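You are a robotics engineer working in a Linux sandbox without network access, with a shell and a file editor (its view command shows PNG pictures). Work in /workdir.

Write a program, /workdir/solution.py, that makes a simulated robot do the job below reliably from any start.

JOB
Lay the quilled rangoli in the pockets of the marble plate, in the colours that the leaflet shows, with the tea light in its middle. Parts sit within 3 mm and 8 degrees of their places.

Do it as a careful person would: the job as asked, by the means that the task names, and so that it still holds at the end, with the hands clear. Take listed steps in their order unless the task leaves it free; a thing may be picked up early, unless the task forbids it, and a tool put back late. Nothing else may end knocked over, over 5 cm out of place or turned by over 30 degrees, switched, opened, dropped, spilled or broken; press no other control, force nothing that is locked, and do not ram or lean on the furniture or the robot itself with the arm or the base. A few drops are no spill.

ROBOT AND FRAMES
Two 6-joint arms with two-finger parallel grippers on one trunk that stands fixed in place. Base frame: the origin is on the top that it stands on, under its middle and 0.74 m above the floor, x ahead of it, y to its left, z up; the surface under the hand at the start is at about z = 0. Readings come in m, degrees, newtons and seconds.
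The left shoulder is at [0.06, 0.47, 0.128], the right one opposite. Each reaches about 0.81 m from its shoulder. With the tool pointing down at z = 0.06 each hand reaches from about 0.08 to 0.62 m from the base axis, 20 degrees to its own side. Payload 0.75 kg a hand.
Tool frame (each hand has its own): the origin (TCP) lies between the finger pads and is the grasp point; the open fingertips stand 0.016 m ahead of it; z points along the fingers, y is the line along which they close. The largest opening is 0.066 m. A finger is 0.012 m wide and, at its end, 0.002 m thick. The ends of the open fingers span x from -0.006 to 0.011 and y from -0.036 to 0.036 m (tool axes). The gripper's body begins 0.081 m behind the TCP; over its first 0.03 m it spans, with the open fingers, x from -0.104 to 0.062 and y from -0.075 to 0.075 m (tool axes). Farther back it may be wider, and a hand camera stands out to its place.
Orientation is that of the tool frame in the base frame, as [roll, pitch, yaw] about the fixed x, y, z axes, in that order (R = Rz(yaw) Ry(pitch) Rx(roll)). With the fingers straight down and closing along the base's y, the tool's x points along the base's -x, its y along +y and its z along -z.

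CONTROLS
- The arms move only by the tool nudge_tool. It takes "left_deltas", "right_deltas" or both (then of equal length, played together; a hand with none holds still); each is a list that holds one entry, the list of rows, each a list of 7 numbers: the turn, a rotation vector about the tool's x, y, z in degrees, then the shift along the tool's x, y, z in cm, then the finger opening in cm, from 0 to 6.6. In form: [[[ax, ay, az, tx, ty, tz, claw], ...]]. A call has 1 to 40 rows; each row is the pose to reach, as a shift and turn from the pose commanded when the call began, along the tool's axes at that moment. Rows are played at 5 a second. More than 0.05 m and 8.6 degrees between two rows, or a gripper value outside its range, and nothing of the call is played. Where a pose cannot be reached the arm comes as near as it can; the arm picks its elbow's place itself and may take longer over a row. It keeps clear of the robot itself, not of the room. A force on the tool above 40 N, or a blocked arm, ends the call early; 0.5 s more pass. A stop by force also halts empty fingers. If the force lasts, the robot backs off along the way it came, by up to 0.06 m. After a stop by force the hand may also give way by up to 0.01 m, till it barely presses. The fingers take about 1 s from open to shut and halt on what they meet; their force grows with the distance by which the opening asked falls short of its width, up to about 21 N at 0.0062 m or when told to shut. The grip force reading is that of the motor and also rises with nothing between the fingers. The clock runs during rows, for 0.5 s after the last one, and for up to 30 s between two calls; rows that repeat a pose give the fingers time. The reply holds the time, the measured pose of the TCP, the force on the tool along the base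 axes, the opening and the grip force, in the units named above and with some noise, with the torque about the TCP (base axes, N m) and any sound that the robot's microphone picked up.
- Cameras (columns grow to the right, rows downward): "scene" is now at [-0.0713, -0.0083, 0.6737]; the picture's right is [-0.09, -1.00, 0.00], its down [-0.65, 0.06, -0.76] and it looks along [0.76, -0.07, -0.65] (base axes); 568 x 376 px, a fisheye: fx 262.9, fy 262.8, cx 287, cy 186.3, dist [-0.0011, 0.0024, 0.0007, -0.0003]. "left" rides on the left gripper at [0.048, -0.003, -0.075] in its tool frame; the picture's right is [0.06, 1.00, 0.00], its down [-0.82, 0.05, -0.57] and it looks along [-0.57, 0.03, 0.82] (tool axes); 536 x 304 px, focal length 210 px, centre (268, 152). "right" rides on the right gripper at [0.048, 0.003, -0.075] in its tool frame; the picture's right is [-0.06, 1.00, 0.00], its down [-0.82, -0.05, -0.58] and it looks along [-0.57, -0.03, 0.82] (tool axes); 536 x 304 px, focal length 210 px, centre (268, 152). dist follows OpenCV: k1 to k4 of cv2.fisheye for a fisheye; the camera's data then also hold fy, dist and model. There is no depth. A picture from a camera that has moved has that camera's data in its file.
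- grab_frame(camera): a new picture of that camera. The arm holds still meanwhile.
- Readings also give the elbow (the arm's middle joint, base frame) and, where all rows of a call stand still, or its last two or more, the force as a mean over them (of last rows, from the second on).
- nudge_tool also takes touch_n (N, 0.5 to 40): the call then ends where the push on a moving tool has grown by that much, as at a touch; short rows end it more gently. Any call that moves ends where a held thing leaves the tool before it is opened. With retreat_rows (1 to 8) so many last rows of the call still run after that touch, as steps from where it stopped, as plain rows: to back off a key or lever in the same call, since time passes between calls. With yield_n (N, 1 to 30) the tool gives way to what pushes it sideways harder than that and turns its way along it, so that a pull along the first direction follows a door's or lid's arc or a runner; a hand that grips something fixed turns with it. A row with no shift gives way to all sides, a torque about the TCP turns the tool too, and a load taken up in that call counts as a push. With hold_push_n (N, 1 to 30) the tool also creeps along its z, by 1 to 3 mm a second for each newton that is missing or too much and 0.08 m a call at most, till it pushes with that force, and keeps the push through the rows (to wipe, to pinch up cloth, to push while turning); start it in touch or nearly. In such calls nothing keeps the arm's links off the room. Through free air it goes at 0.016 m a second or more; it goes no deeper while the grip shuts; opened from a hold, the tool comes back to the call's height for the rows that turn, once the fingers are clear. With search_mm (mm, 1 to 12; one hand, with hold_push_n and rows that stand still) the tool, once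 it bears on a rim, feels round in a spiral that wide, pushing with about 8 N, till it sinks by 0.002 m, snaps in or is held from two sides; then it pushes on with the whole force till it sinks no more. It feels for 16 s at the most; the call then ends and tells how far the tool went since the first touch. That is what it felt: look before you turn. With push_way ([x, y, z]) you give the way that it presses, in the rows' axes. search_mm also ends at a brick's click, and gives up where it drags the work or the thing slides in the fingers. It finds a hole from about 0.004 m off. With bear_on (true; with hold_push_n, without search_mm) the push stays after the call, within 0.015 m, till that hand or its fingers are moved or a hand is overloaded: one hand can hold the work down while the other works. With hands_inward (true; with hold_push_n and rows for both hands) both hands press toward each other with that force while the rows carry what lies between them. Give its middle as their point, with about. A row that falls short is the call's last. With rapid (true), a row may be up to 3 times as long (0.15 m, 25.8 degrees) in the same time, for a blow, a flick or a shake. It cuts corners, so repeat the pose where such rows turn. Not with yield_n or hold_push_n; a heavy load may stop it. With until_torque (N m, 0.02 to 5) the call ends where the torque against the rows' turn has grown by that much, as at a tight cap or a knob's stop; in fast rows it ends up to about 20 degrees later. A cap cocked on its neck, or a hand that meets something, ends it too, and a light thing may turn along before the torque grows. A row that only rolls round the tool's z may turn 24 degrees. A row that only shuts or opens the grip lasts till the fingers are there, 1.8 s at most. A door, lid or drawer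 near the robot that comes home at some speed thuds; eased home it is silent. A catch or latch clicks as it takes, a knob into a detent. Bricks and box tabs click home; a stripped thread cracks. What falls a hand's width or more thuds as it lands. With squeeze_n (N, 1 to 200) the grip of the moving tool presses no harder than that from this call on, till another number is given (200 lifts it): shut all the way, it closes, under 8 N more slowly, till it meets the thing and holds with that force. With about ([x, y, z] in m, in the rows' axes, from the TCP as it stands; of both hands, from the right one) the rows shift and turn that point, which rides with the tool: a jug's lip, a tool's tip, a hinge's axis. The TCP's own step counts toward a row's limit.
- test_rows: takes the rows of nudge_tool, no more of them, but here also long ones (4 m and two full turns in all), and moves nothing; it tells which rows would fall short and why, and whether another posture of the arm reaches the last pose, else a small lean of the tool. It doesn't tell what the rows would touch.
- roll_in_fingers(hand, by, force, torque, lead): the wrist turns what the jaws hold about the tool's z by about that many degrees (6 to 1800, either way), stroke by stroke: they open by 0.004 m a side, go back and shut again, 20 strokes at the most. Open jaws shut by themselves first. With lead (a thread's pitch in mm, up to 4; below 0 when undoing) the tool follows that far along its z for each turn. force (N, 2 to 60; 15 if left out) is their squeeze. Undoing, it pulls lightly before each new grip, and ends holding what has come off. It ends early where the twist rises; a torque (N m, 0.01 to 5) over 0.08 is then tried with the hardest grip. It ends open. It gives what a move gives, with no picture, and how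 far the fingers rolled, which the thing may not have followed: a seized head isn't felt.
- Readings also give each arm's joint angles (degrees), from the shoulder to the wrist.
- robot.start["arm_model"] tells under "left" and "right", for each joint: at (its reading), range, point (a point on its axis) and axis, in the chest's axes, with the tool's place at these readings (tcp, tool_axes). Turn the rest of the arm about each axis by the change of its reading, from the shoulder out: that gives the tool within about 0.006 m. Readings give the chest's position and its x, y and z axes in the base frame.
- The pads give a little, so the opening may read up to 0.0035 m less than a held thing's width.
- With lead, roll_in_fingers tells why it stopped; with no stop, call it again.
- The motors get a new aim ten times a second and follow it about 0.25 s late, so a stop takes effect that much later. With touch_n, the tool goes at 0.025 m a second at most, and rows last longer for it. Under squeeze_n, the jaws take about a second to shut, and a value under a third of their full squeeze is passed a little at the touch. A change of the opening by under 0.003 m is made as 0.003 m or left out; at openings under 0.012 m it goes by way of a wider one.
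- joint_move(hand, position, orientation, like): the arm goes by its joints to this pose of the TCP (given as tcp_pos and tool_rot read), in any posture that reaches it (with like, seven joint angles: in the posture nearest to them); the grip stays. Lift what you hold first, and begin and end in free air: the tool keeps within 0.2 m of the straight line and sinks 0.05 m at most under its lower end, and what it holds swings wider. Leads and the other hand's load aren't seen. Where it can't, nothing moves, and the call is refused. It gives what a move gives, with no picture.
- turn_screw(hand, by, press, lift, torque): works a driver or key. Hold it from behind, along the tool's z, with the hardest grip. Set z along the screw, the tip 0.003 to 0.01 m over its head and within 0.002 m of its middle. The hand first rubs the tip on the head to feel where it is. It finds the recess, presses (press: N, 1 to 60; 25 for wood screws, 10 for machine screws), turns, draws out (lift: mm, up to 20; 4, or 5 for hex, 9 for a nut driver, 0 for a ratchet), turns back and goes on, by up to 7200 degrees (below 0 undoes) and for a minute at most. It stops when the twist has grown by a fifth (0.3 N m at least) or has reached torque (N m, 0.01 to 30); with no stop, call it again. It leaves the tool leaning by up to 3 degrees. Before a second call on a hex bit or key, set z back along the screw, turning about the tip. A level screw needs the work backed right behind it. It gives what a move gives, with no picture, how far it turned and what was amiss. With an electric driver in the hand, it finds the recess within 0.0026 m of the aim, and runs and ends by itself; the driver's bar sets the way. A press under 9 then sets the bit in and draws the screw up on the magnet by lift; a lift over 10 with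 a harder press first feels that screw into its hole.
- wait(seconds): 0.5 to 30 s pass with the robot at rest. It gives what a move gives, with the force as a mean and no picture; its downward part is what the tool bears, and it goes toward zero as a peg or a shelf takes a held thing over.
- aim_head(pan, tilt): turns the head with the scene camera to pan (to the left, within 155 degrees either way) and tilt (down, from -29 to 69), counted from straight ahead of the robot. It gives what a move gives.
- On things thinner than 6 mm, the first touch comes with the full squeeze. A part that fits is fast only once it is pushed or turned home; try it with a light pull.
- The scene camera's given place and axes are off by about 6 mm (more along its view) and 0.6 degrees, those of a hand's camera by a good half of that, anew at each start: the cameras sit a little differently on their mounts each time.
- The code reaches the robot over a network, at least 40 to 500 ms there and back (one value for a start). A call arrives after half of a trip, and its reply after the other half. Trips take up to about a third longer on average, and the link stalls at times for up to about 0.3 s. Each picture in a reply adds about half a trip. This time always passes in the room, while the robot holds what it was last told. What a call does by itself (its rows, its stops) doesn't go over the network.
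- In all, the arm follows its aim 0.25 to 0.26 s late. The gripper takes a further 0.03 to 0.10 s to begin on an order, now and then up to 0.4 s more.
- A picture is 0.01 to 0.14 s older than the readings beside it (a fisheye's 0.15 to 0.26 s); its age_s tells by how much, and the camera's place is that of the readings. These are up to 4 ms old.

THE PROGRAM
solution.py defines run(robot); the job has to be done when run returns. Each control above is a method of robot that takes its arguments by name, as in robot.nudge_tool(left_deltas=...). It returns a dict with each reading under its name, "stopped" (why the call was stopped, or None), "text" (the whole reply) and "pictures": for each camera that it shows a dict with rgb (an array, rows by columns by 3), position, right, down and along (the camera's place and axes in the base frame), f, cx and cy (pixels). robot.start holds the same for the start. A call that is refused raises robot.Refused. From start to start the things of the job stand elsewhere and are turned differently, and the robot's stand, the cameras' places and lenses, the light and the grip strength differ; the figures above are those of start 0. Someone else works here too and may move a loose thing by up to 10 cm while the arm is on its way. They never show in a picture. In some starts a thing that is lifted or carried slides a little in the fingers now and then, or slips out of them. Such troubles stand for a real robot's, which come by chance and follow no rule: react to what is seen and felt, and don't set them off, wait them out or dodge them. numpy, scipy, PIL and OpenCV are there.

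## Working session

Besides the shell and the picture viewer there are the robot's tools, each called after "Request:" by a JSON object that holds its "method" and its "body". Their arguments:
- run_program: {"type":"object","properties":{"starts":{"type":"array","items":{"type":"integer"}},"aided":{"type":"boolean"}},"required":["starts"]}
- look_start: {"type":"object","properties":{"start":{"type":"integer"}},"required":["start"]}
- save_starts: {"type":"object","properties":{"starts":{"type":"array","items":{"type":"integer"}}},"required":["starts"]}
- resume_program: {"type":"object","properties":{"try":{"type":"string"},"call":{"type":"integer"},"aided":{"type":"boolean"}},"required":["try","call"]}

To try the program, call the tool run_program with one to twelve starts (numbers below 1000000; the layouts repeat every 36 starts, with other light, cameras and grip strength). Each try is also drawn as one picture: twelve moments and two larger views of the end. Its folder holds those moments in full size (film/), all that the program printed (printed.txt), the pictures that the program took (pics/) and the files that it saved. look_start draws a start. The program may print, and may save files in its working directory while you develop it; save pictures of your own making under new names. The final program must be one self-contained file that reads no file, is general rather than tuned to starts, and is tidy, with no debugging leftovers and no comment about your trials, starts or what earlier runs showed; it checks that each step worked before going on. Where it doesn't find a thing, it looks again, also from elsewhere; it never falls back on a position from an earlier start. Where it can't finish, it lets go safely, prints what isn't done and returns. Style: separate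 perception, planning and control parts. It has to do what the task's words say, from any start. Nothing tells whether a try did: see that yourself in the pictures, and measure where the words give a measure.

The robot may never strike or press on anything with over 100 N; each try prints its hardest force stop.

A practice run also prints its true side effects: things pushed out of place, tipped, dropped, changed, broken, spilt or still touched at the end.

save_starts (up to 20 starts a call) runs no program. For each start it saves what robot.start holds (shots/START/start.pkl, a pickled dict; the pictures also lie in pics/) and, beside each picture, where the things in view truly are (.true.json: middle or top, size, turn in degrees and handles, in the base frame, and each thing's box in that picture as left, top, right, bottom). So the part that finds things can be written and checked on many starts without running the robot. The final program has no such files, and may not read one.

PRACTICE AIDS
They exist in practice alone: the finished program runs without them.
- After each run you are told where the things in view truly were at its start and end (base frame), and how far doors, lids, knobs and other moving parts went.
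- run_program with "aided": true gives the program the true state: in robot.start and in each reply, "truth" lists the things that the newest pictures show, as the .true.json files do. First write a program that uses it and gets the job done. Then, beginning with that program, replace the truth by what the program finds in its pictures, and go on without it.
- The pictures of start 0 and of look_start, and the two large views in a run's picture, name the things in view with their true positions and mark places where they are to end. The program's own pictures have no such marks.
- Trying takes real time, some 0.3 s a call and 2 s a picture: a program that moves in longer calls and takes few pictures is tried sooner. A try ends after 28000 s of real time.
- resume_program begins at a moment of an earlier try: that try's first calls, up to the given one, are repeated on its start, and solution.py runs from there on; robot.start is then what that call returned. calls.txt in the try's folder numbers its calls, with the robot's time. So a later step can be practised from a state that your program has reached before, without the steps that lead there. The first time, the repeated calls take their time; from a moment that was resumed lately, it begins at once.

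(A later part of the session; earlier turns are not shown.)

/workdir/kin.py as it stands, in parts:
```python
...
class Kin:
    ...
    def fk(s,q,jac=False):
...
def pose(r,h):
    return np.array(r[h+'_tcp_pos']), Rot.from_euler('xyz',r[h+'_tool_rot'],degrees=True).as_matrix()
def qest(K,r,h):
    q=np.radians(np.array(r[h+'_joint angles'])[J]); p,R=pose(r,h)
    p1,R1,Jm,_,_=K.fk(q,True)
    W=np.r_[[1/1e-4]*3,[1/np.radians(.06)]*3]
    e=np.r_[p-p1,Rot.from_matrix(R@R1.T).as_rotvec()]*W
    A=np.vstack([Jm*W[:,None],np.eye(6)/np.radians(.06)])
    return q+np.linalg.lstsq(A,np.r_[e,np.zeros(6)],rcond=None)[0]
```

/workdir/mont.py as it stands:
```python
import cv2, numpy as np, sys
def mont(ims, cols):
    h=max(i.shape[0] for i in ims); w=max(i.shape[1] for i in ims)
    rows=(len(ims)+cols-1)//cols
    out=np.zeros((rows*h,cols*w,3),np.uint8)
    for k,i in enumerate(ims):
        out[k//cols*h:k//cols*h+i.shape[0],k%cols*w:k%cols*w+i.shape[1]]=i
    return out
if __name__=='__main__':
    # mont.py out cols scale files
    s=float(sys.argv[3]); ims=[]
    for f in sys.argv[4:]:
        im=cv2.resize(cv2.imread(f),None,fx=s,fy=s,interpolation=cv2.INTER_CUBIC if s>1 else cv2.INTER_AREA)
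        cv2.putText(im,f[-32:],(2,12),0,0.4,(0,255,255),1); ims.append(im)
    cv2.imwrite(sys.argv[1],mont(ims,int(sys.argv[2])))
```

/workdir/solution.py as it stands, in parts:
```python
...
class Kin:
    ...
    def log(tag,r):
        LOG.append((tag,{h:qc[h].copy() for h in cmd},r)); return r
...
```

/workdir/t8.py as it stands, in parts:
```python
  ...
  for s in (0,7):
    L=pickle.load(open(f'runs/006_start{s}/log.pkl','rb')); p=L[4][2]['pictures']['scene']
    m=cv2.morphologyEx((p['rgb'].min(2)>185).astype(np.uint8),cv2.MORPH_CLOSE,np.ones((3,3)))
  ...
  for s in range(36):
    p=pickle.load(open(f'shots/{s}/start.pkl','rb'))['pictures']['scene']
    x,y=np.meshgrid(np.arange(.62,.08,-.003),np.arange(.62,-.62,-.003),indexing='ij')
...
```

View /workdir/v/a.png

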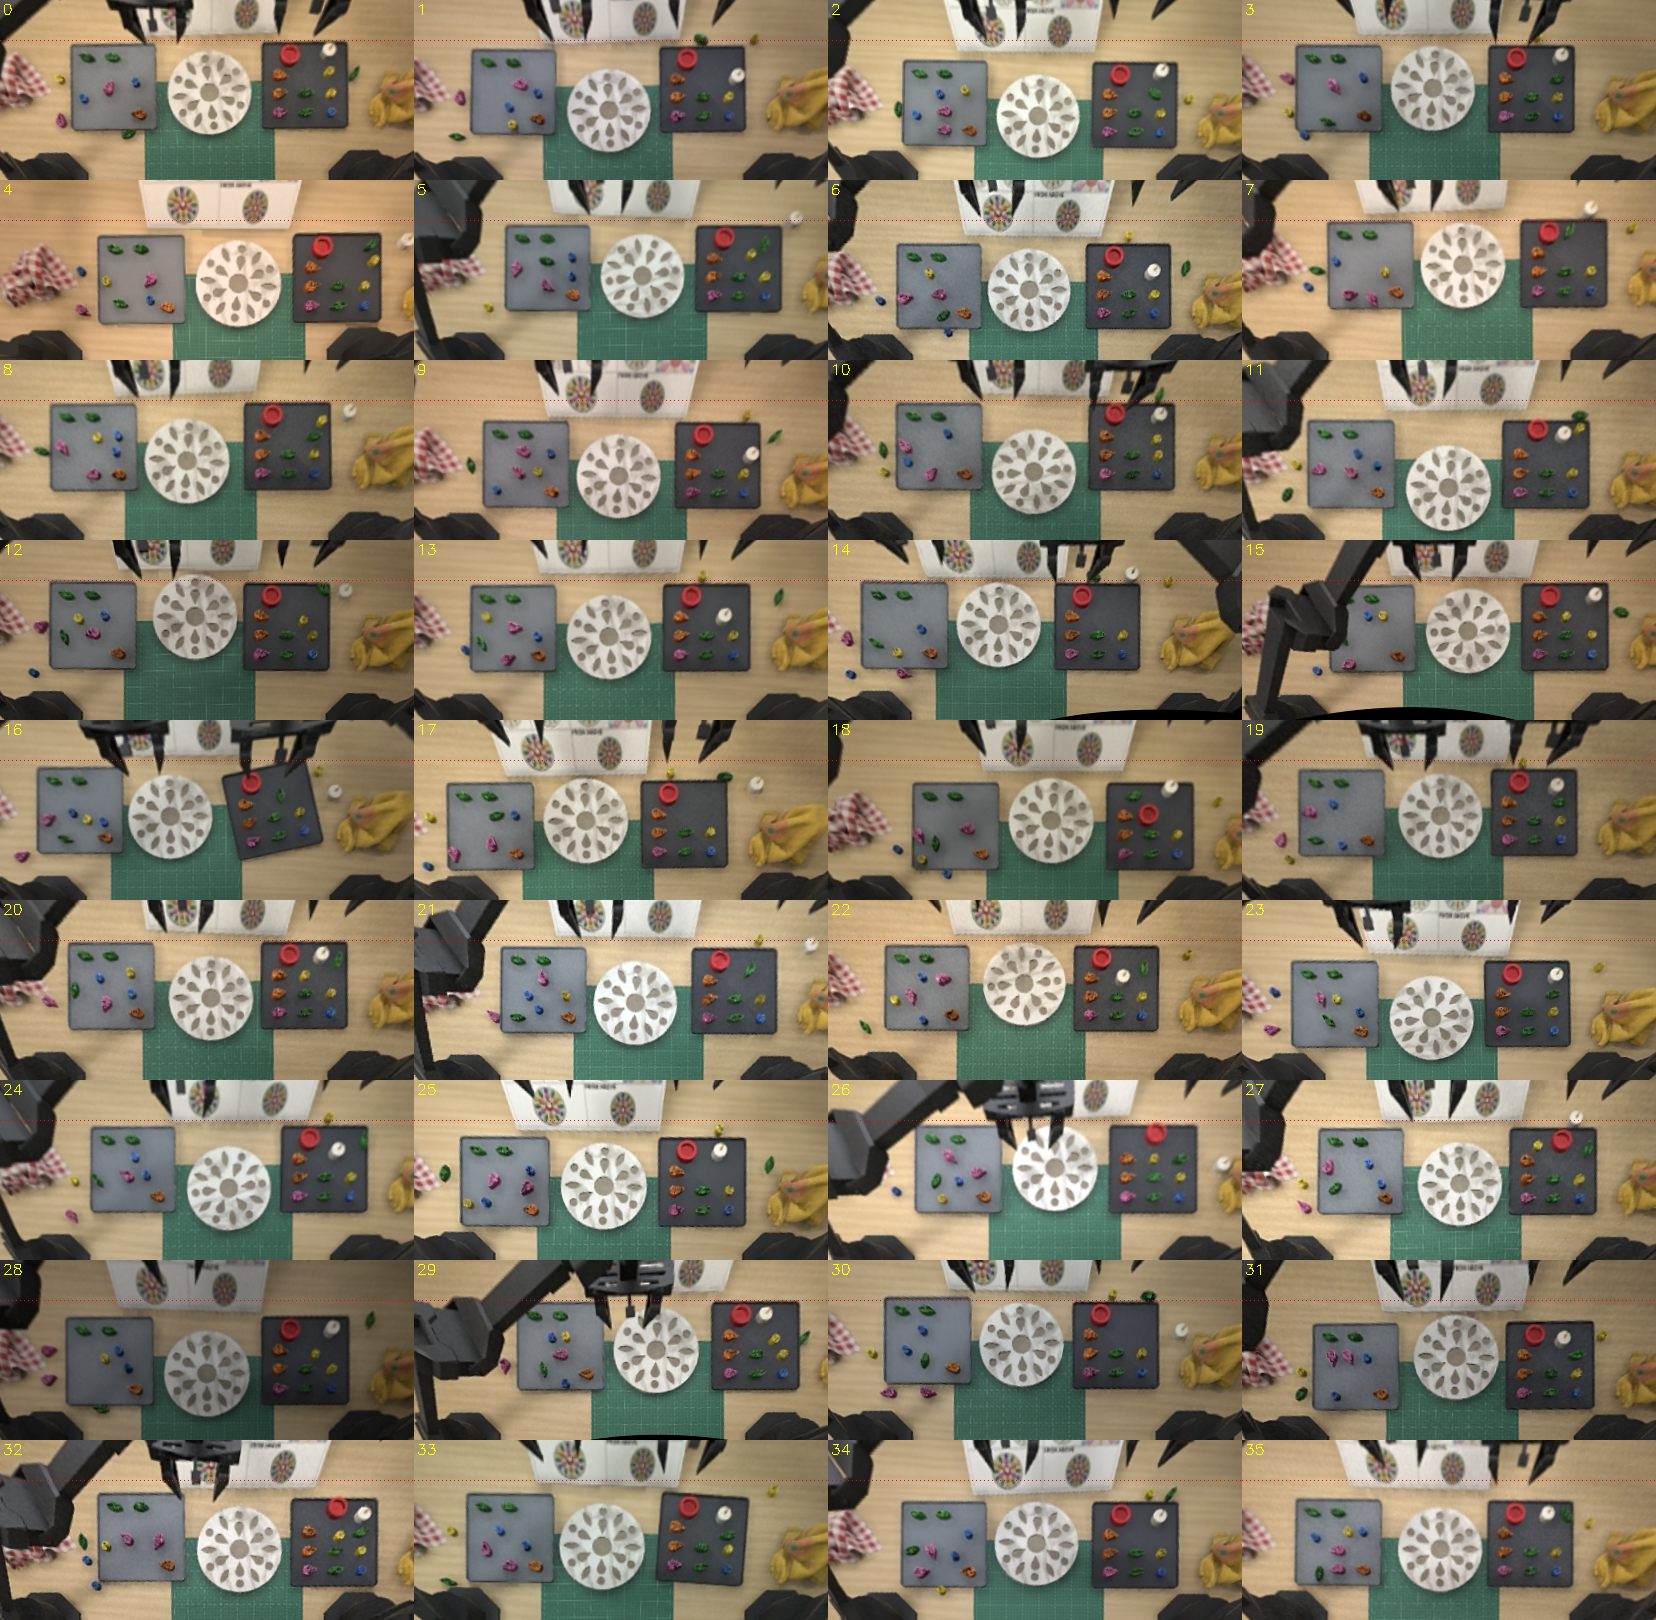

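```bash
cd /workdir; cat > t7.py <<'E'
import pickle,cv2
from kin import *
np.set_printoptions(precision=2,suppress=True,linewidth=200)
s=7
L=pickle.load(open(f'runs/007_start{s}/log.pkl','rb'))
idx=[i for i,l in enumerate(L) if l[0]=='sweep']
for b in (0,):
    h='left' if b<2 else 'right'; K=Kin(L[0][2]['arm_model'][h])
    I=idx[54*b:54*b+54]; I=[I[0]-1]+I+[I[-1]+k for k in (1,2,3)]
    for n,i in enumerate(I):
        q=qest(K,L[i][2],h); pc,Rc=K.fk(L[i][1][h]); p,R=pose(L[i][2],h)
        e=np.r_[pc[:2]-[.06,.47],0]; e/=np.linalg.norm(e); B=np.array([e,np.cross([0,0,1],e),[0,0,1]])
        if n:print(n,'dc',B@(pc-pc0)*1000,'dp',B@(p-p0)*1000,'err',B@(p-pc)*1000,'dq',np.degrees(q-q0),np.array(L[i][2][h+'_ft_force'])@B.T)
        pc0,p0,q0=pc,p,q
E
python3 t7.py | sed -n '1,44p;53,60p'
```

```text
1 dc [-0.82 -0.83 -2.53] dp [-0.6  -0.23 -2.1 ] err [-3.07  0.35  2.23] dq [ 0.02  0.23 -0.    0.01  0.14  0.01] [-14.2   -0.41  -2.4 ]
2 dc [-0.83 -0.83 -2.52] dp [-0.74 -0.26 -2.3 ] err [-2.98  0.91  2.46] dq [-0.03  0.51 -0.48  0.17  0.63 -0.02] [-14.46   0.31  -2.8 ]
3 dc [-0.84 -0.83 -2.52] dp [ 0.53 -0.08 -0.4 ] err [-1.61  1.65  4.57] dq [ 0.01  0.04 -0.01 -0.01 -0.15  0.01] [4.47 1.08 3.5 ]
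4 dc [-0.85 -0.83 -2.51] dp [-0.18 -0.7  -2.5 ] err [-0.94  1.76  4.58] dq [ 0.01  0.22  0.07  0.17 -0.05  0.05] [-4.03  0.05  1.  ]
5 dc [-0.87 -0.83 -2.5 ] dp [-0.42 -0.91  0.  ] err [-0.49  1.67  7.08] dq [ 0.05 -0.01  0.03  0.13  0.07 -0.03] [0.51 0.86 2.7 ]
6 dc [-0.88 -0.83 -2.49] dp [-0.55 -1.53 -3.9 ] err [-0.17  0.97  5.67] dq [ 0.15  0.31  0.18  0.04 -0.06  0.57] [-3.91 -1.54  0.7 ]
7 dc [-0.89 -0.83 -2.48] dp [-1.37 -1.17 -3.3 ] err [-0.65  0.62  4.85] dq [ 0.09  0.36 -0.01  0.08  0.33  0.04] [-4.6   0.25  1.1 ]
8 dc [-0.9  -0.83 -2.47] dp [-0.55 -0.95 -1.4 ] err [-0.3   0.5   5.93] dq [ 0.01  0.08  0.12  0.23  0.   -0.  ] [2.14 0.5  2.2 ]
9 dc [-0.91 -0.83 -2.46] dp [-0.36 -0.02 -2.  ] err [0.25 1.3  6.39] dq [ 0.    0.17  0.08 -0.01 -0.01 -0.  ] [ 0.04 -0.14  2.9 ]
10 dc [-0.92 -0.83 -2.45] dp [-2.07 -1.   -3.8 ] err [-0.9   1.13  5.05] dq [ 0.1   0.14  0.51  0.02  0.02 -0.01] [2.99 0.59 3.5 ]
11 dc [-0.94 -0.83 -2.45] dp [-1.82 -0.57 -3.8 ] err [-1.79  1.38  3.69] dq [-0.01  0.4   0.03  0.19  0.37  0.03] [-8.82  0.1   0.3 ]
12 dc [-0.95 -0.83 -2.44] dp [-0.07 -0.53 -1.1 ] err [-0.92  1.67  5.03] dq [-0.02  0.13 -0.01  0.2   0.02 -0.02] [-4.74  0.17  0.7 ]
13 dc [0.95 0.82 2.44] dp [-1.01 -0.35  0.  ] err [-2.87  0.5   2.59] dq [ 0.04  0.07 -0.11 -0.02  0.39  0.02] [-15.07  -0.35  -2.1 ]
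14 dc [0.94 0.82 2.45] dp [0.14 0.04 0.  ] err [-3.67 -0.28  0.15] dq [-0.    0.01 -0.02 -0.   -0.01 -0.  ] [-6.49  0.16  0.  ]
15 dc [0.92 0.82 2.45] dp [1.49 0.18 0.3 ] err [-3.11 -0.92 -2.01] dq [ 0.01  0.   -0.09 -0.07 -0.33  0.01] [-0.53  0.08 -0.1 ]
16 dc [0.91 0.82 2.46] dp [0.68 0.18 0.  ] err [-3.34 -1.56 -4.47] dq [ 0.    0.02 -0.05 -0.07 -0.15  0.01] [ 0.41 -0.7  -1.5 ]
17 dc [0.9  0.82 2.47] dp [1.52 0.62 2.7 ] err [-2.73 -1.75 -4.25] dq [-0.04 -0.05 -0.45 -0.07  0.08 -0.05] [-6.97  0.35 -3.3 ]
18 dc [0.89 0.82 2.48] dp [0.34 0.38 0.1 ] err [-3.28 -2.19 -6.63] dq [-0.01 -0.01 -0.01 -0.09 -0.08 -0.  ] [-0.39 -0.47 -0.7 ]
19 dc [0.88 0.82 2.49] dp [1.31 1.44 1.3 ] err [-2.86 -1.57 -7.82] dq [-0.15  0.   -0.27 -0.   -0.08 -0.17] [ 5.8  -0.38 -1.1 ]
20 dc [0.87 0.82 2.5 ] dp [1.36 0.94 0.1 ] err [ -2.37  -1.46 -10.22] dq [ 0.01 -0.02  0.   -0.31 -0.39  0.02] [14.91 -0.29  0.  ]
21 dc [0.86 0.82 2.51] dp [-0.12  0.19  1.  ] err [ -3.34  -2.09 -11.73] dq [-0.03 -0.05 -0.11  0.03  0.18 -0.02] [-2.45 -0.41 -5.  ]
22 dc [0.84 0.82 2.52] dp [0.82 0.79 1.6 ] err [ -3.37  -2.12 -12.64] dq [-0.01 -0.01 -0.3  -0.2   0.09  0.  ] [-0.67 -0.54 -4.3 ]
23 dc [0.83 0.83 2.52] dp [1.73 1.53 2.6 ] err [ -2.48  -1.4  -12.57] dq [-0.11 -0.25 -0.06 -0.14 -0.38 -0.09] [12.5 -0.1 -1. ]
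24 dc [0.82 0.83 2.53] dp [0.55 0.72 1.5 ] err [ -2.76  -1.5  -13.6 ] dq [-0.02 -0.04 -0.22 -0.16  0.09 -0.  ] [-0.38  0.92 -3.7 ]
25 dc [0.81 0.83 2.54] dp [1.51 0.38 4.  ] err [ -2.06  -1.94 -12.14] dq [-0.03 -0.35 -0.14 -0.03 -0.22 -0.01] [18.64 -0.19  0.7 ]
26 dc [0.79 0.83 2.55] dp [-0.09  0.63  1.3 ] err [ -2.94  -2.13 -13.39] dq [-0.01 -0.04 -0.17 -0.15  0.22 -0.  ] [ 5.97  0.04 -2.1 ]
27 dc [0.78 0.83 2.56] dp [0.36 1.18 1.  ] err [ -3.36  -1.77 -14.95] dq [-0.12 -0.09 -0.04 -0.02 -0.04 -0.11] [ 9.95  0.43 -1.5 ]
28 dc [0.77 0.83 2.57] dp [1.55 0.82 3.  ] err [ -2.59  -1.77 -14.52] dq [-0.01 -0.25 -0.12 -0.21 -0.27  0.  ] [11.15  0.86 -2.4 ]
29 dc [0.76 0.83 2.57] dp [1.17 0.58 2.5 ] err [ -2.18  -2.02 -14.59] dq [-0.03 -0.06 -0.37 -0.08  0.05 -0.01] [ 0.63 -0.5  -4.8 ]
30 dc [0.75 0.83 2.58] dp [0.69 0.17 3.  ] err [ -2.24  -2.67 -14.17] dq [-0.03 -0.25 -0.11  0.01 -0.05  0.04] [12.85  0.15 -0.5 ]
31 dc [0.73 0.83 2.59] dp [0.39 1.99 3.2 ] err [ -2.59  -1.51 -13.57] dq [-0.22 -0.35  0.03  0.02 -0.1  -0.66] [ 8.75 -0.06 -1.6 ]
32 dc [0.72 0.83 2.6 ] dp [0.95 0.59 2.7 ] err [ -2.36  -1.74 -13.46] dq [-0.02 -0.15 -0.24 -0.11 -0.02 -0.01] [14.64 -0.4  -0.2 ]
33 dc [0.71 0.83 2.61] dp [0.79 0.33 3.4 ] err [ -2.28  -2.23 -12.67] dq [ 0.01 -0.06 -0.55 -0.12  0.31  0.  ] [-0.23  0.96 -3.9 ]
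34 dc [0.69 0.83 2.61] dp [1.42 0.77 1.6 ] err [ -1.56  -2.28 -13.69] dq [-0.05 -0.05 -0.2  -0.07 -0.19 -0.03] [15.54  0.06 -0.1 ]
35 dc [-0.69 -0.83 -2.61] dp [-0.1   0.41  0.2 ] err [ -0.97  -1.04 -10.87] dq [ 0.01 -0.03  0.02 -0.13 -0.01  0.  ] [14.82  0.64  0.8 ]
36 dc [-0.71 -0.83 -2.61] dp [-2.3  -0.12 -2.2 ] err [ -2.56  -0.33 -10.46] dq [-0.02 -0.09  0.59  0.09  0.1  -0.  ] [-0.01  0.36 -3.5 ]
37 dc [-0.72 -0.83 -2.6 ] dp [-0.24 -0.2  -1.3 ] err [-2.08  0.29 -9.17] dq [ 0.01 -0.04  0.32  0.04 -0.25  0.  ] [-4.54  0.43 -3.8 ]
38 dc [-0.73 -0.83 -2.59] dp [ 0.07 -0.27  1.1 ] err [-1.28  0.84 -5.47] dq [ 0.   -0.01 -0.2   0.08  0.18 -0.  ] [-0.87  0.3  -2.  ]
39 dc [-0.74 -0.83 -2.58] dp [-0.88 -0.29 -3.8 ] err [-1.41  1.38 -6.69] dq [ 0.04 -0.02  0.76 -0.03 -0.5   0.08] [13.29  0.13  2.3 ]
40 dc [-0.76 -0.83 -2.57] dp [-1.1  -1.44  2.8 ] err [-1.76  0.76 -1.32] dq [ 0.1  -0.03 -0.49  0.15  0.8  -0.01] [-12.14   0.21  -3.7 ]
41 dc [-0.77 -0.83 -2.57] dp [-0.51 -0.27 -3.9 ] err [-1.51  1.32 -2.65] dq [ 0.03  0.04  0.68 -0.   -0.53  0.02] [ 9.17 -0.27  2.8 ]
42 dc [-0.78 -0.83 -2.56] dp [-0.81 -1.15  0.6 ] err [-1.53  0.99  0.51] dq [ 0.08 -0.02 -0.09  0.1   0.31  0.09] [-0.38 -0.82  0.3 ]
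43 dc [-0.79 -0.83 -2.55] dp [ 0.17 -1.27 -0.5 ] err [-0.57  0.55  2.56] dq [ 0.09  0.01  0.08  0.12 -0.12  0.49] [4.56 0.42 2.2 ]
44 dc [-0.81 -0.83 -2.54] dp [-1.18 -0.23 -2.1 ] err [-0.95  1.15  3.  ] dq [-0.03  0.22  0.01  0.16  0.31 -0.02] [-10.34   0.22  -1.1 ]
53 dc [-0.91 -0.83 -2.46] dp [-1.07  0.15 -4.  ] err [-0.36  1.65  4.49] dq [-0.01  0.42  0.02 -0.01  0.19 -0.02] [-8.16 -0.14  0.4 ]
54 dc [-0.92 -0.83 -2.45] dp [ 0.02 -1.17 -0.3 ] err [0.59 1.31 6.65] dq [ 0.04  0.03  0.01  0.22 -0.01  0.02] [1.19 0.47 2.1 ]
55 dc [0. 0. 0.] dp [-0.72 -0.05 -1.2 ] err [-0.13  1.26  5.45] dq [ 0.01  0.04  0.17 -0.01  0.01 -0.  ] [1.66 0.89 2.7 ]
56 dc [0. 0. 0.] dp [-0.19 -0.12 -0.5 ] err [-0.32  1.14  4.95] dq [ 0.01  0.    0.09  0.   -0.04  0.  ] [1.63 0.22 3.2 ]
57 dc [0. 0. 0.] dp [-0.27 -0.07 -0.3 ] err [-0.59  1.06  4.65] dq [-0.01  0.02  0.03  0.06  0.04 -0.01] [0.21 0.57 1.2 ]
```

```bash
cd /workdir; cat > t9.py <<'E'
import pickle,cv2,json,numpy as np
from mont import mont
np.set_printoptions(precision=2,suppress=True,linewidth=200)
out=[]
for cams in (['scene'],['left','right']):
    H=np.zeros((101,360)); 
    Hall=np.zeros((101,360)); wb=[]
    for s in range(36):
        d=pickle.load(open(f'shots/{s}/start.pkl','rb'))
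        for c in cams:
            rgb=d['pictures'][c]['rgb']; hsv=cv2.cvtColor(cv2.GaussianBlur(rgb.astype(np.float32),(0,0),.8)/255,cv2.COLOR_RGB2HSV)
            m=np.zeros(rgb.shape[:2],bool)
            for t in json.load(open(f'shots/{s}/pics/000_{c}.true.json'))['things']:
                if 'box' not in t: continue
                l,tp,r,b=t['box']
                if 'plate' in t['name']:
                    px=rgb[tp:b,l:r].reshape(-1,3); v=px.min(1); px=px[(v>np.percentile(v,70))&(px.max(1)<250)]
                    if len(px)>100: w=np.median(px,0); wb.append(np.r_[w/w[1],w[1]])
                else:
                    dx,dy=(r-l)//4,(b-tp)//4; m[tp+dy:b-dy,l+dx:r-dx]=True
            k=hsv[...,2]>.2
            for A,mm in ((H,m&k),(Hall,~m&k)): np.add.at(A,((hsv[...,1][mm]*100).astype(int),hsv[...,0][mm].astype(int)%360),1)
    wb=np.array(wb); print(cams,wb.min(0),wb.mean(0),wb.max(0))
    im=np.stack([np.clip(np.log1p(Hall)*28,0,255),np.clip(np.log1p(H)*70,0,255),np.clip(np.log1p(H)*70,0,255)],-1).astype(np.uint8)[::-1]
    im=cv2.resize(im,None,fx=4,fy=4,interpolation=0)
    for h in range(0,360,10): im[:,h*4][::4]=128; cv2.putText(im,str(h),(h*4,12),0,.35,(0,0,255))
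    for s in range(0,100,10): im[(100-s)*4,::4]=128; cv2.putText(im,str(s),(1100,(100-s)*4),0,.4,(0,0,255))
    out.append(im)
cv2.imwrite('v/a.png',np.vstack(out))
E
python3 t9.py; python3 - <<'E'
import cv2
from mont import mont
f=lambda n,x,y:cv2.resize(cv2.imread(f'/workdir/runs/007_start0/pics/{n}.png')[y:y+110,x:x+110],None,fx=4.5,fy=4.5,interpolation=cv2.INTER_CUBIC)
cv2.imwrite('/workdir/v/b.png',mont([f('302_left',225,30),f('306_left',220,45),f('294_right',220,45),f('287_right',205,30),f('294_right',160,190),f('294_right',290,165)],3))
E
```

```text
['scene'] [  0.98   1.     0.91 136.  ] [  1.02   1.     0.96 211.81] [  1.1    1.     0.99 242.  ]
['left', 'right'] [  0.96   1.     0.85 188.  ] [  1.02   1.     0.96 221.97] [  1.28   1.     1.02 246.  ]
```

View /workdir/v/a.png

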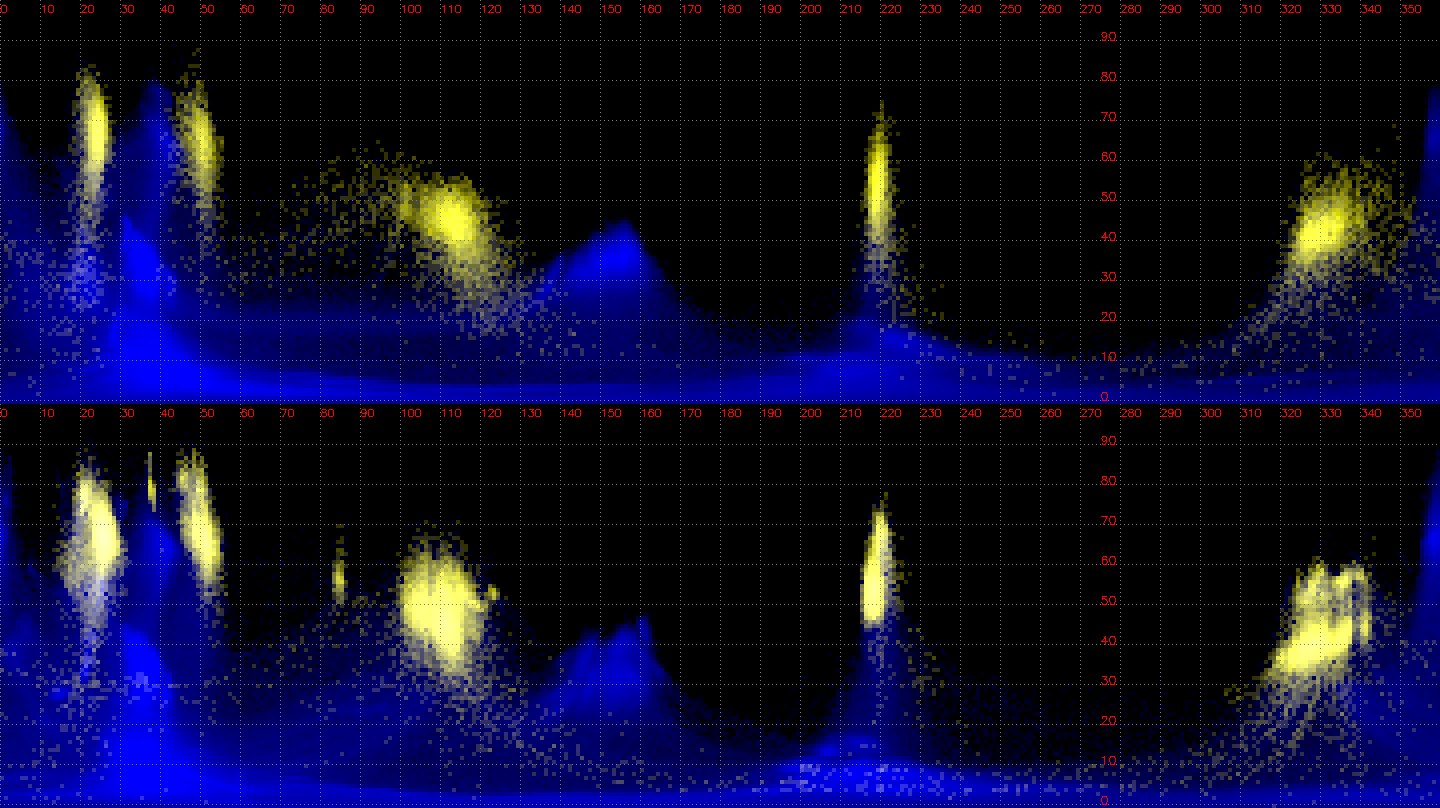

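View /workdir/v/b.png

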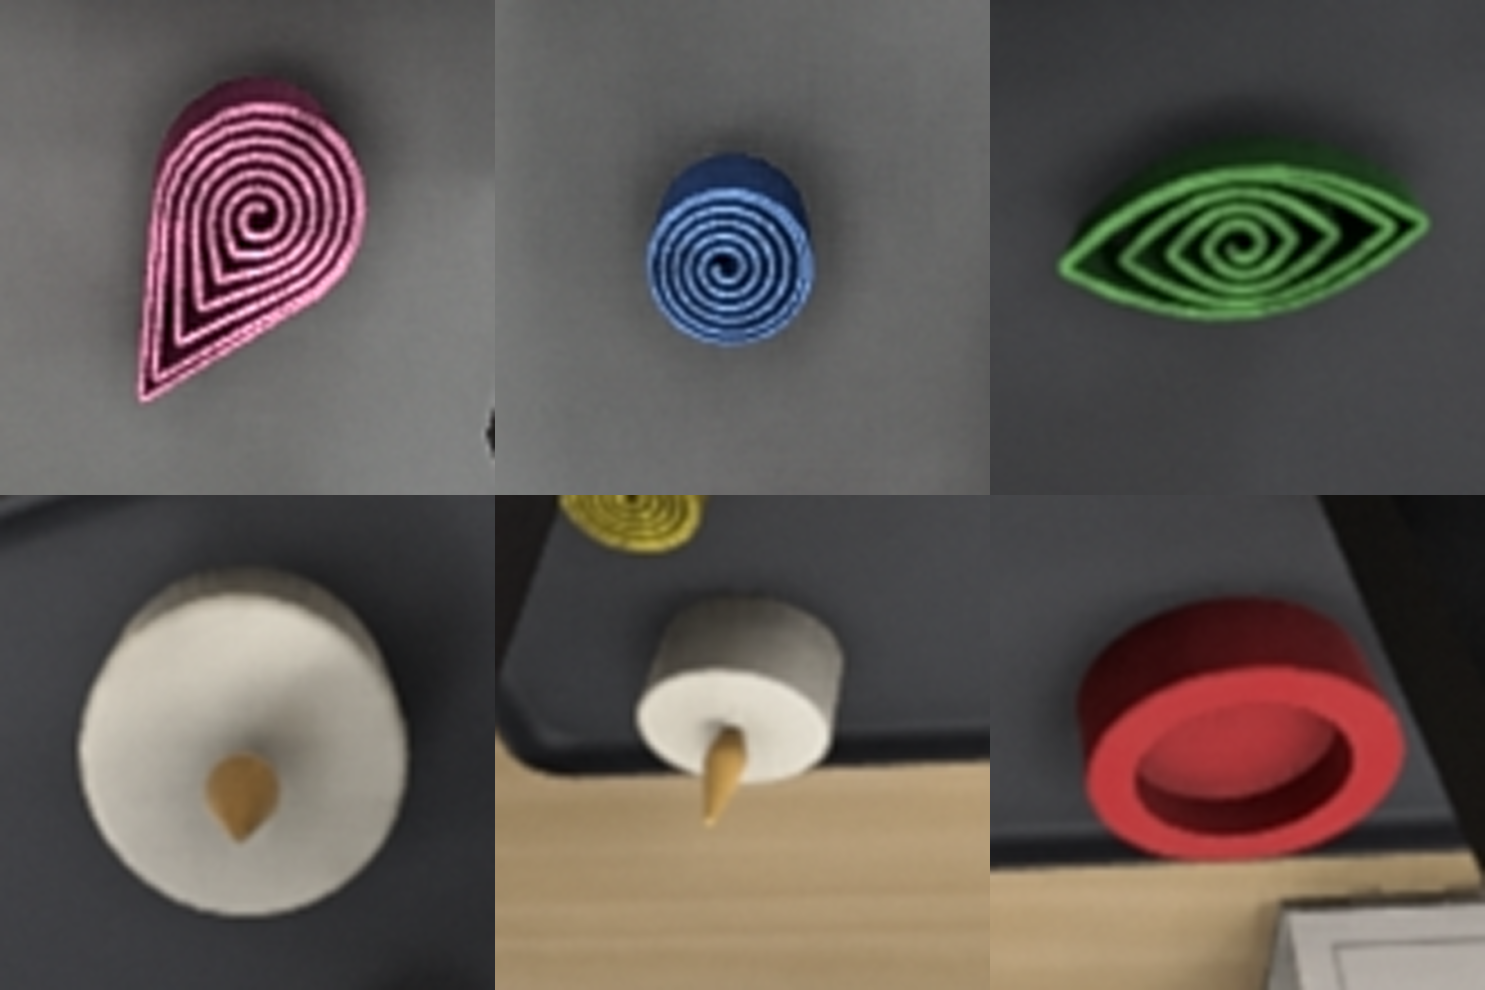

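```bash
cd /workdir; ls; cat kin.py; cat geo.py; cat pv.py
```

```text
cal1.pkl
geo.py
kin.py
mont.py
pics
pv.py
runs
shots
solution.py
start0
t1.py
t2.py
t3.py
t4.py
t5.py
t6.py
t7.py
t8.py
t9.py
up.py
v
import numpy as np
from scipy.spatial.transform import Rotation as Rot
J=[0,1,3,4,5,6]
class Kin:
    def __init__(s,m):
        s.q0=np.radians(np.array(m['at'])[J]); s.pt=np.array(m['point'])[J]+[0,0,0.128]
        s.ax=np.array(m['axis'])[J]; s.ax/=np.linalg.norm(s.ax,axis=1)[:,None]
        s.p0=np.array(m['tcp'])+[0,0,0.128]; s.R0=Rot.from_matrix(np.array(m['tool_axes']).T).as_matrix()
    def fk(s,q,jac=False):
        R=np.eye(3); t=np.zeros(3); A=[];P=[]
        for i in range(6):
            A.append(R@s.ax[i]); P.append(R@s.pt[i]+t)
            Ri=Rot.from_rotvec(s.ax[i]*(q[i]-s.q0[i])).as_matrix()
            t=t+R@(s.pt[i]-Ri@s.pt[i]); R=R@Ri
        p=R@s.p0+t; Rt=R@s.R0
        if jac:
            A=np.array(A);P=np.array(P)
            return p,Rt,np.vstack([np.cross(A,p-P).T,A.T]),A,P
        return p,Rt
    def ik(s,p,R,q):
        q=q.copy()
        for _ in range(20):
            p1,R1,Jm,_,_=s.fk(q,True)
            e=np.r_[p-p1,Rot.from_matrix(R@R1.T).as_rotvec()]
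            q+=np.linalg.solve(Jm,e)
            if abs(e).max()<1e-8: break
        return q
def pose(r,h):
    return np.array(r[h+'_tcp_pos']), Rot.from_euler('xyz',r[h+'_tool_rot'],degrees=True).as_matrix()
def qest(K,r,h):
    q=np.radians(np.array(r[h+'_joint angles'])[J]); p,R=pose(r,h)
    p1,R1,Jm,_,_=K.fk(q,True)
    W=np.r_[[1/1e-4]*3,[1/np.radians(.06)]*3]
    e=np.r_[p-p1,Rot.from_matrix(R@R1.T).as_rotvec()]*W
    A=np.vstack([Jm*W[:,None],np.eye(6)/np.radians(.06)])
    return q+np.linalg.lstsq(A,np.r_[e,np.zeros(6)],rcond=None)[0]
import numpy as np, cv2
from scipy.spatial.transform import Rotation as Rot
def circle(r,n):
    a=(np.arange(n)+.5)*2*np.pi/n; N=np.c_[np.cos(a),np.sin(a)]
    return N*r,N
def drop(r,L,e=0,n=36):
    # round end at origin, tip centre at -L, offset e
    ph=np.arccos(r/L); k=n//4
    a=np.linspace(-(np.pi-ph),np.pi-ph,n-2*k); N=np.c_[np.cos(a),np.sin(a)]; P=N*r
    t=(np.arange(k)+.7)/(k+.9)
    S=P[-1]+t[:,None]*(np.array([-L,0])-P[-1])
    P=np.vstack([P,S,S[::-1]*[1,-1]]); N=np.vstack([N,np.tile(N[-1],(k,1)),np.tile(N[0],(k,1))])
    return P+e*N,N
def lens(a,b,e=0,n=32):
    R=(a*a+b*b)/(2*b); h=np.arcsin(a/R); t=np.linspace(-h,h,n//2+2)[1:-1]
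    N=np.c_[-np.sin(t),np.cos(t)]; P=N*R-[0,R-b]
    P=np.vstack([P,-P]); N=np.vstack([N,-N]); return P+e*N,N
def rot2(a): return np.array([[np.cos(a),-np.sin(a)],[np.sin(a),np.cos(a)]])
def plate(s):
    rc,pr,prad,pL,lr,la,lb,cr,crad=s
    P=[];N=[];I=[]
    def add(pn,r,a,i):
        P.append((pn[0]+[r,0])@rot2(a).T); N.append(pn[1]@rot2(a).T); I.append(np.full(len(pn[0]),i))
    add(circle(rc,48),0,0,0)
    for k in range(6):
        a=k*np.pi/3
        add(drop(prad,pL),pr,a,1+k); add(lens(la,lb),lr,a+np.pi/6,7+k); add(circle(crad,24),cr,a,13+k)
    p,n=circle(0.125,180); add((p,-n),0,0,19)
    return np.vstack(P),np.vstack(N),np.concatenate(I)
def proj(X,R,t,p):
    c=(X-t)@R
    return c[:,:2]/c[:,2:]*p['f']+[p['cx'],p['cy']]
def edges(g,u,n,L):
    s=np.arange(-L-1.5,L+1.6,.5)
    xy=(u[:,None]+s[None,:,None]*n[:,None]).astype(np.float32)
    pr=cv2.remap(g,xy[...,0],xy[...,1],cv2.INTER_LINEAR,borderValue=np.nan)
    d=pr[:,2:]-pr[:,:-2]; s=s[1:-1]
    ok=np.isfinite(d).all(1); d=np.nan_to_num(d)
    k=np.argmax(d[:,1:-1],1)+1; i=np.arange(len(k))
    a,b,c=d[i,k-1],d[i,k],d[i,k+1]
    off=s[k]+.5*np.clip(.5*(a-c)/np.minimum(a-2*b+c,-1e-6),-1,1)
    return off,b*ok
import numpy as np, cv2
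from geo import *
S=np.array([28.39,66.87,13.91,32.6,89.84,23.61,9.84,100.79,11.94])/1000
PM,PN,PI=plate(S); TOP=0.014
def T_(R,t):
    T=np.eye(4);T[:3,:3]=R;T[:3,3]=t;return T
def camT(p):
    R=np.array([p['right'],p['down'],p['along']]).T
    return T_(Rot.from_matrix(R).as_matrix(),p['position'])
def Rz(a): return Rot.from_euler('z',a).as_matrix()
def plateT(x,y,a): return T_(Rz(a),[x,y,TOP])
def fingers(rgb):
    d=cv2.morphologyEx((rgb.max(2)<80).astype(np.uint8),cv2.MORPH_OPEN,np.ones((5,5),np.uint8))
    n,lab=cv2.connectedComponents(d)
    return np.isin(lab,[k for k in np.unique(lab[-1]) if k])
def template(a,res):
    n=int(0.14/res); t=np.zeros((2*n+1,2*n+1),np.float32)
    cv2.circle(t,(n,n),int(0.135/res),-1,-1)
    for i in [19]+list(range(19)):
        q=PM[PI==i]@rot2(a).T/res+n
        cv2.fillConvexPoly(t,cv2.convexHull((q*16).round().astype(np.int32)),0.6 if i==19 else -1.5,shift=4)
    return cv2.GaussianBlur(t,(0,0),1)
def coarse(p,T,c,span):
    res=0.003; n=int((span+0.14)/res); g=np.arange(-n,n+1)*res
    X=np.stack([*np.meshgrid(c[0]+g,c[1]+g),np.full((2*n+1,)*2,TOP)],-1).reshape(-1,3)
    u=proj(X,T[:3,:3],T[:3,3],p); u[((X-T[:3,3])@T[:3,2])<0.02]=-9
    u=u.reshape(2*n+1,2*n+1,2).astype(np.float32)
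    w=cv2.GaussianBlur(p['rgb'].min(2),(0,0),1).astype(np.float32)
    W=cv2.remap(w,u,None,cv2.INTER_LINEAR); V=cv2.remap((~fingers(p['rgb'])).astype(np.uint8),u,None,cv2.INTER_NEAREST)
    top=np.maximum(cv2.dilate(W,np.ones((15,15))),0.75*np.percentile(w,98))
    F=(np.clip((W/top-0.76)/0.08,-1,1)*V).astype(np.float32)
    best=(-1e9,)
    for a in np.radians(np.arange(-30,30,3)):
        m=cv2.matchTemplate(F,template(a,res),cv2.TM_CCORR); _,v,_,l=cv2.minMaxLoc(m)
        if v>best[0]: best=(v,c[0]+(l[0]-m.shape[1]//2)*res,c[1]+(l[1]-m.shape[0]//2)*res,a)
    return best
def refine(p,T,sched=(10,7,5,3,2,1.5,1.5),chan=None):
    "T: camera in plate frame"
    rgb=p['rgb']; g=rgb.min(2).astype(np.float32) if chan is None else cv2.cvtColor(rgb,cv2.COLOR_RGB2GRAY).astype(np.float32)
    bad=cv2.dilate(fingers(rgb).astype(np.uint8),np.ones((7,7)))
    M=np.c_[PM,0*PM[:,0]]; Tn=np.c_[-PN[:,1],PN[:,0],0*PN[:,0]]; N3=np.c_[PN,0*PN[:,0]]
    R,t=T[:3,:3],T[:3,3]
    for L in sched:
        u=proj(M,R,t,p); d=proj(M+Tn*1e-4,R,t,p)-u; n=np.c_[d[:,1],-d[:,0]]; n/=np.linalg.norm(n,axis=1)[:,None]
        n*=np.sign(((proj(M+N3*1e-4,R,t,p)-u)*n).sum(1))[:,None]
        vis=((M-t)@R[:,2]>0.03)&(u>2).all(1)&(u<[533,301]).all(1)
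        ui=np.clip(u.round(),0,[535,303]).astype(int); vis&=bad[ui[:,1],ui[:,0]]==0
        if vis.sum()<30: return None,0,0,0
        off,st=edges(g,u[vis],n[vis],L); k=st>10
        Mk,nk,e=M[vis][k],n[vis][k],(u[vis]+off[:,None]*n[vis])[k]
        for it in range(4):
            c=(Mk-t)@R; r=((c[:,:2]/c[:,2:]*p['f']+[p['cx'],p['cy']]-e)*nk).sum(1)
            gr=np.c_[nk,-(nk*c[:,:2]).sum(1)/c[:,2]]*p['f']/c[:,2:]
            Jm=np.c_[np.cross(gr,c),-gr]
            w=1/(1+(r/(L/4))**2)
            H=Jm.T@(Jm*w[:,None]); x=np.linalg.solve(H+np.eye(6),-Jm.T@(w*r))
            t=t+R@x[3:]; R=R@Rot.from_rotvec(x[:3]).as_matrix()
    return T_(R,t),(abs(r)<0.6).sum(),vis.sum(),np.median(abs(r))
```

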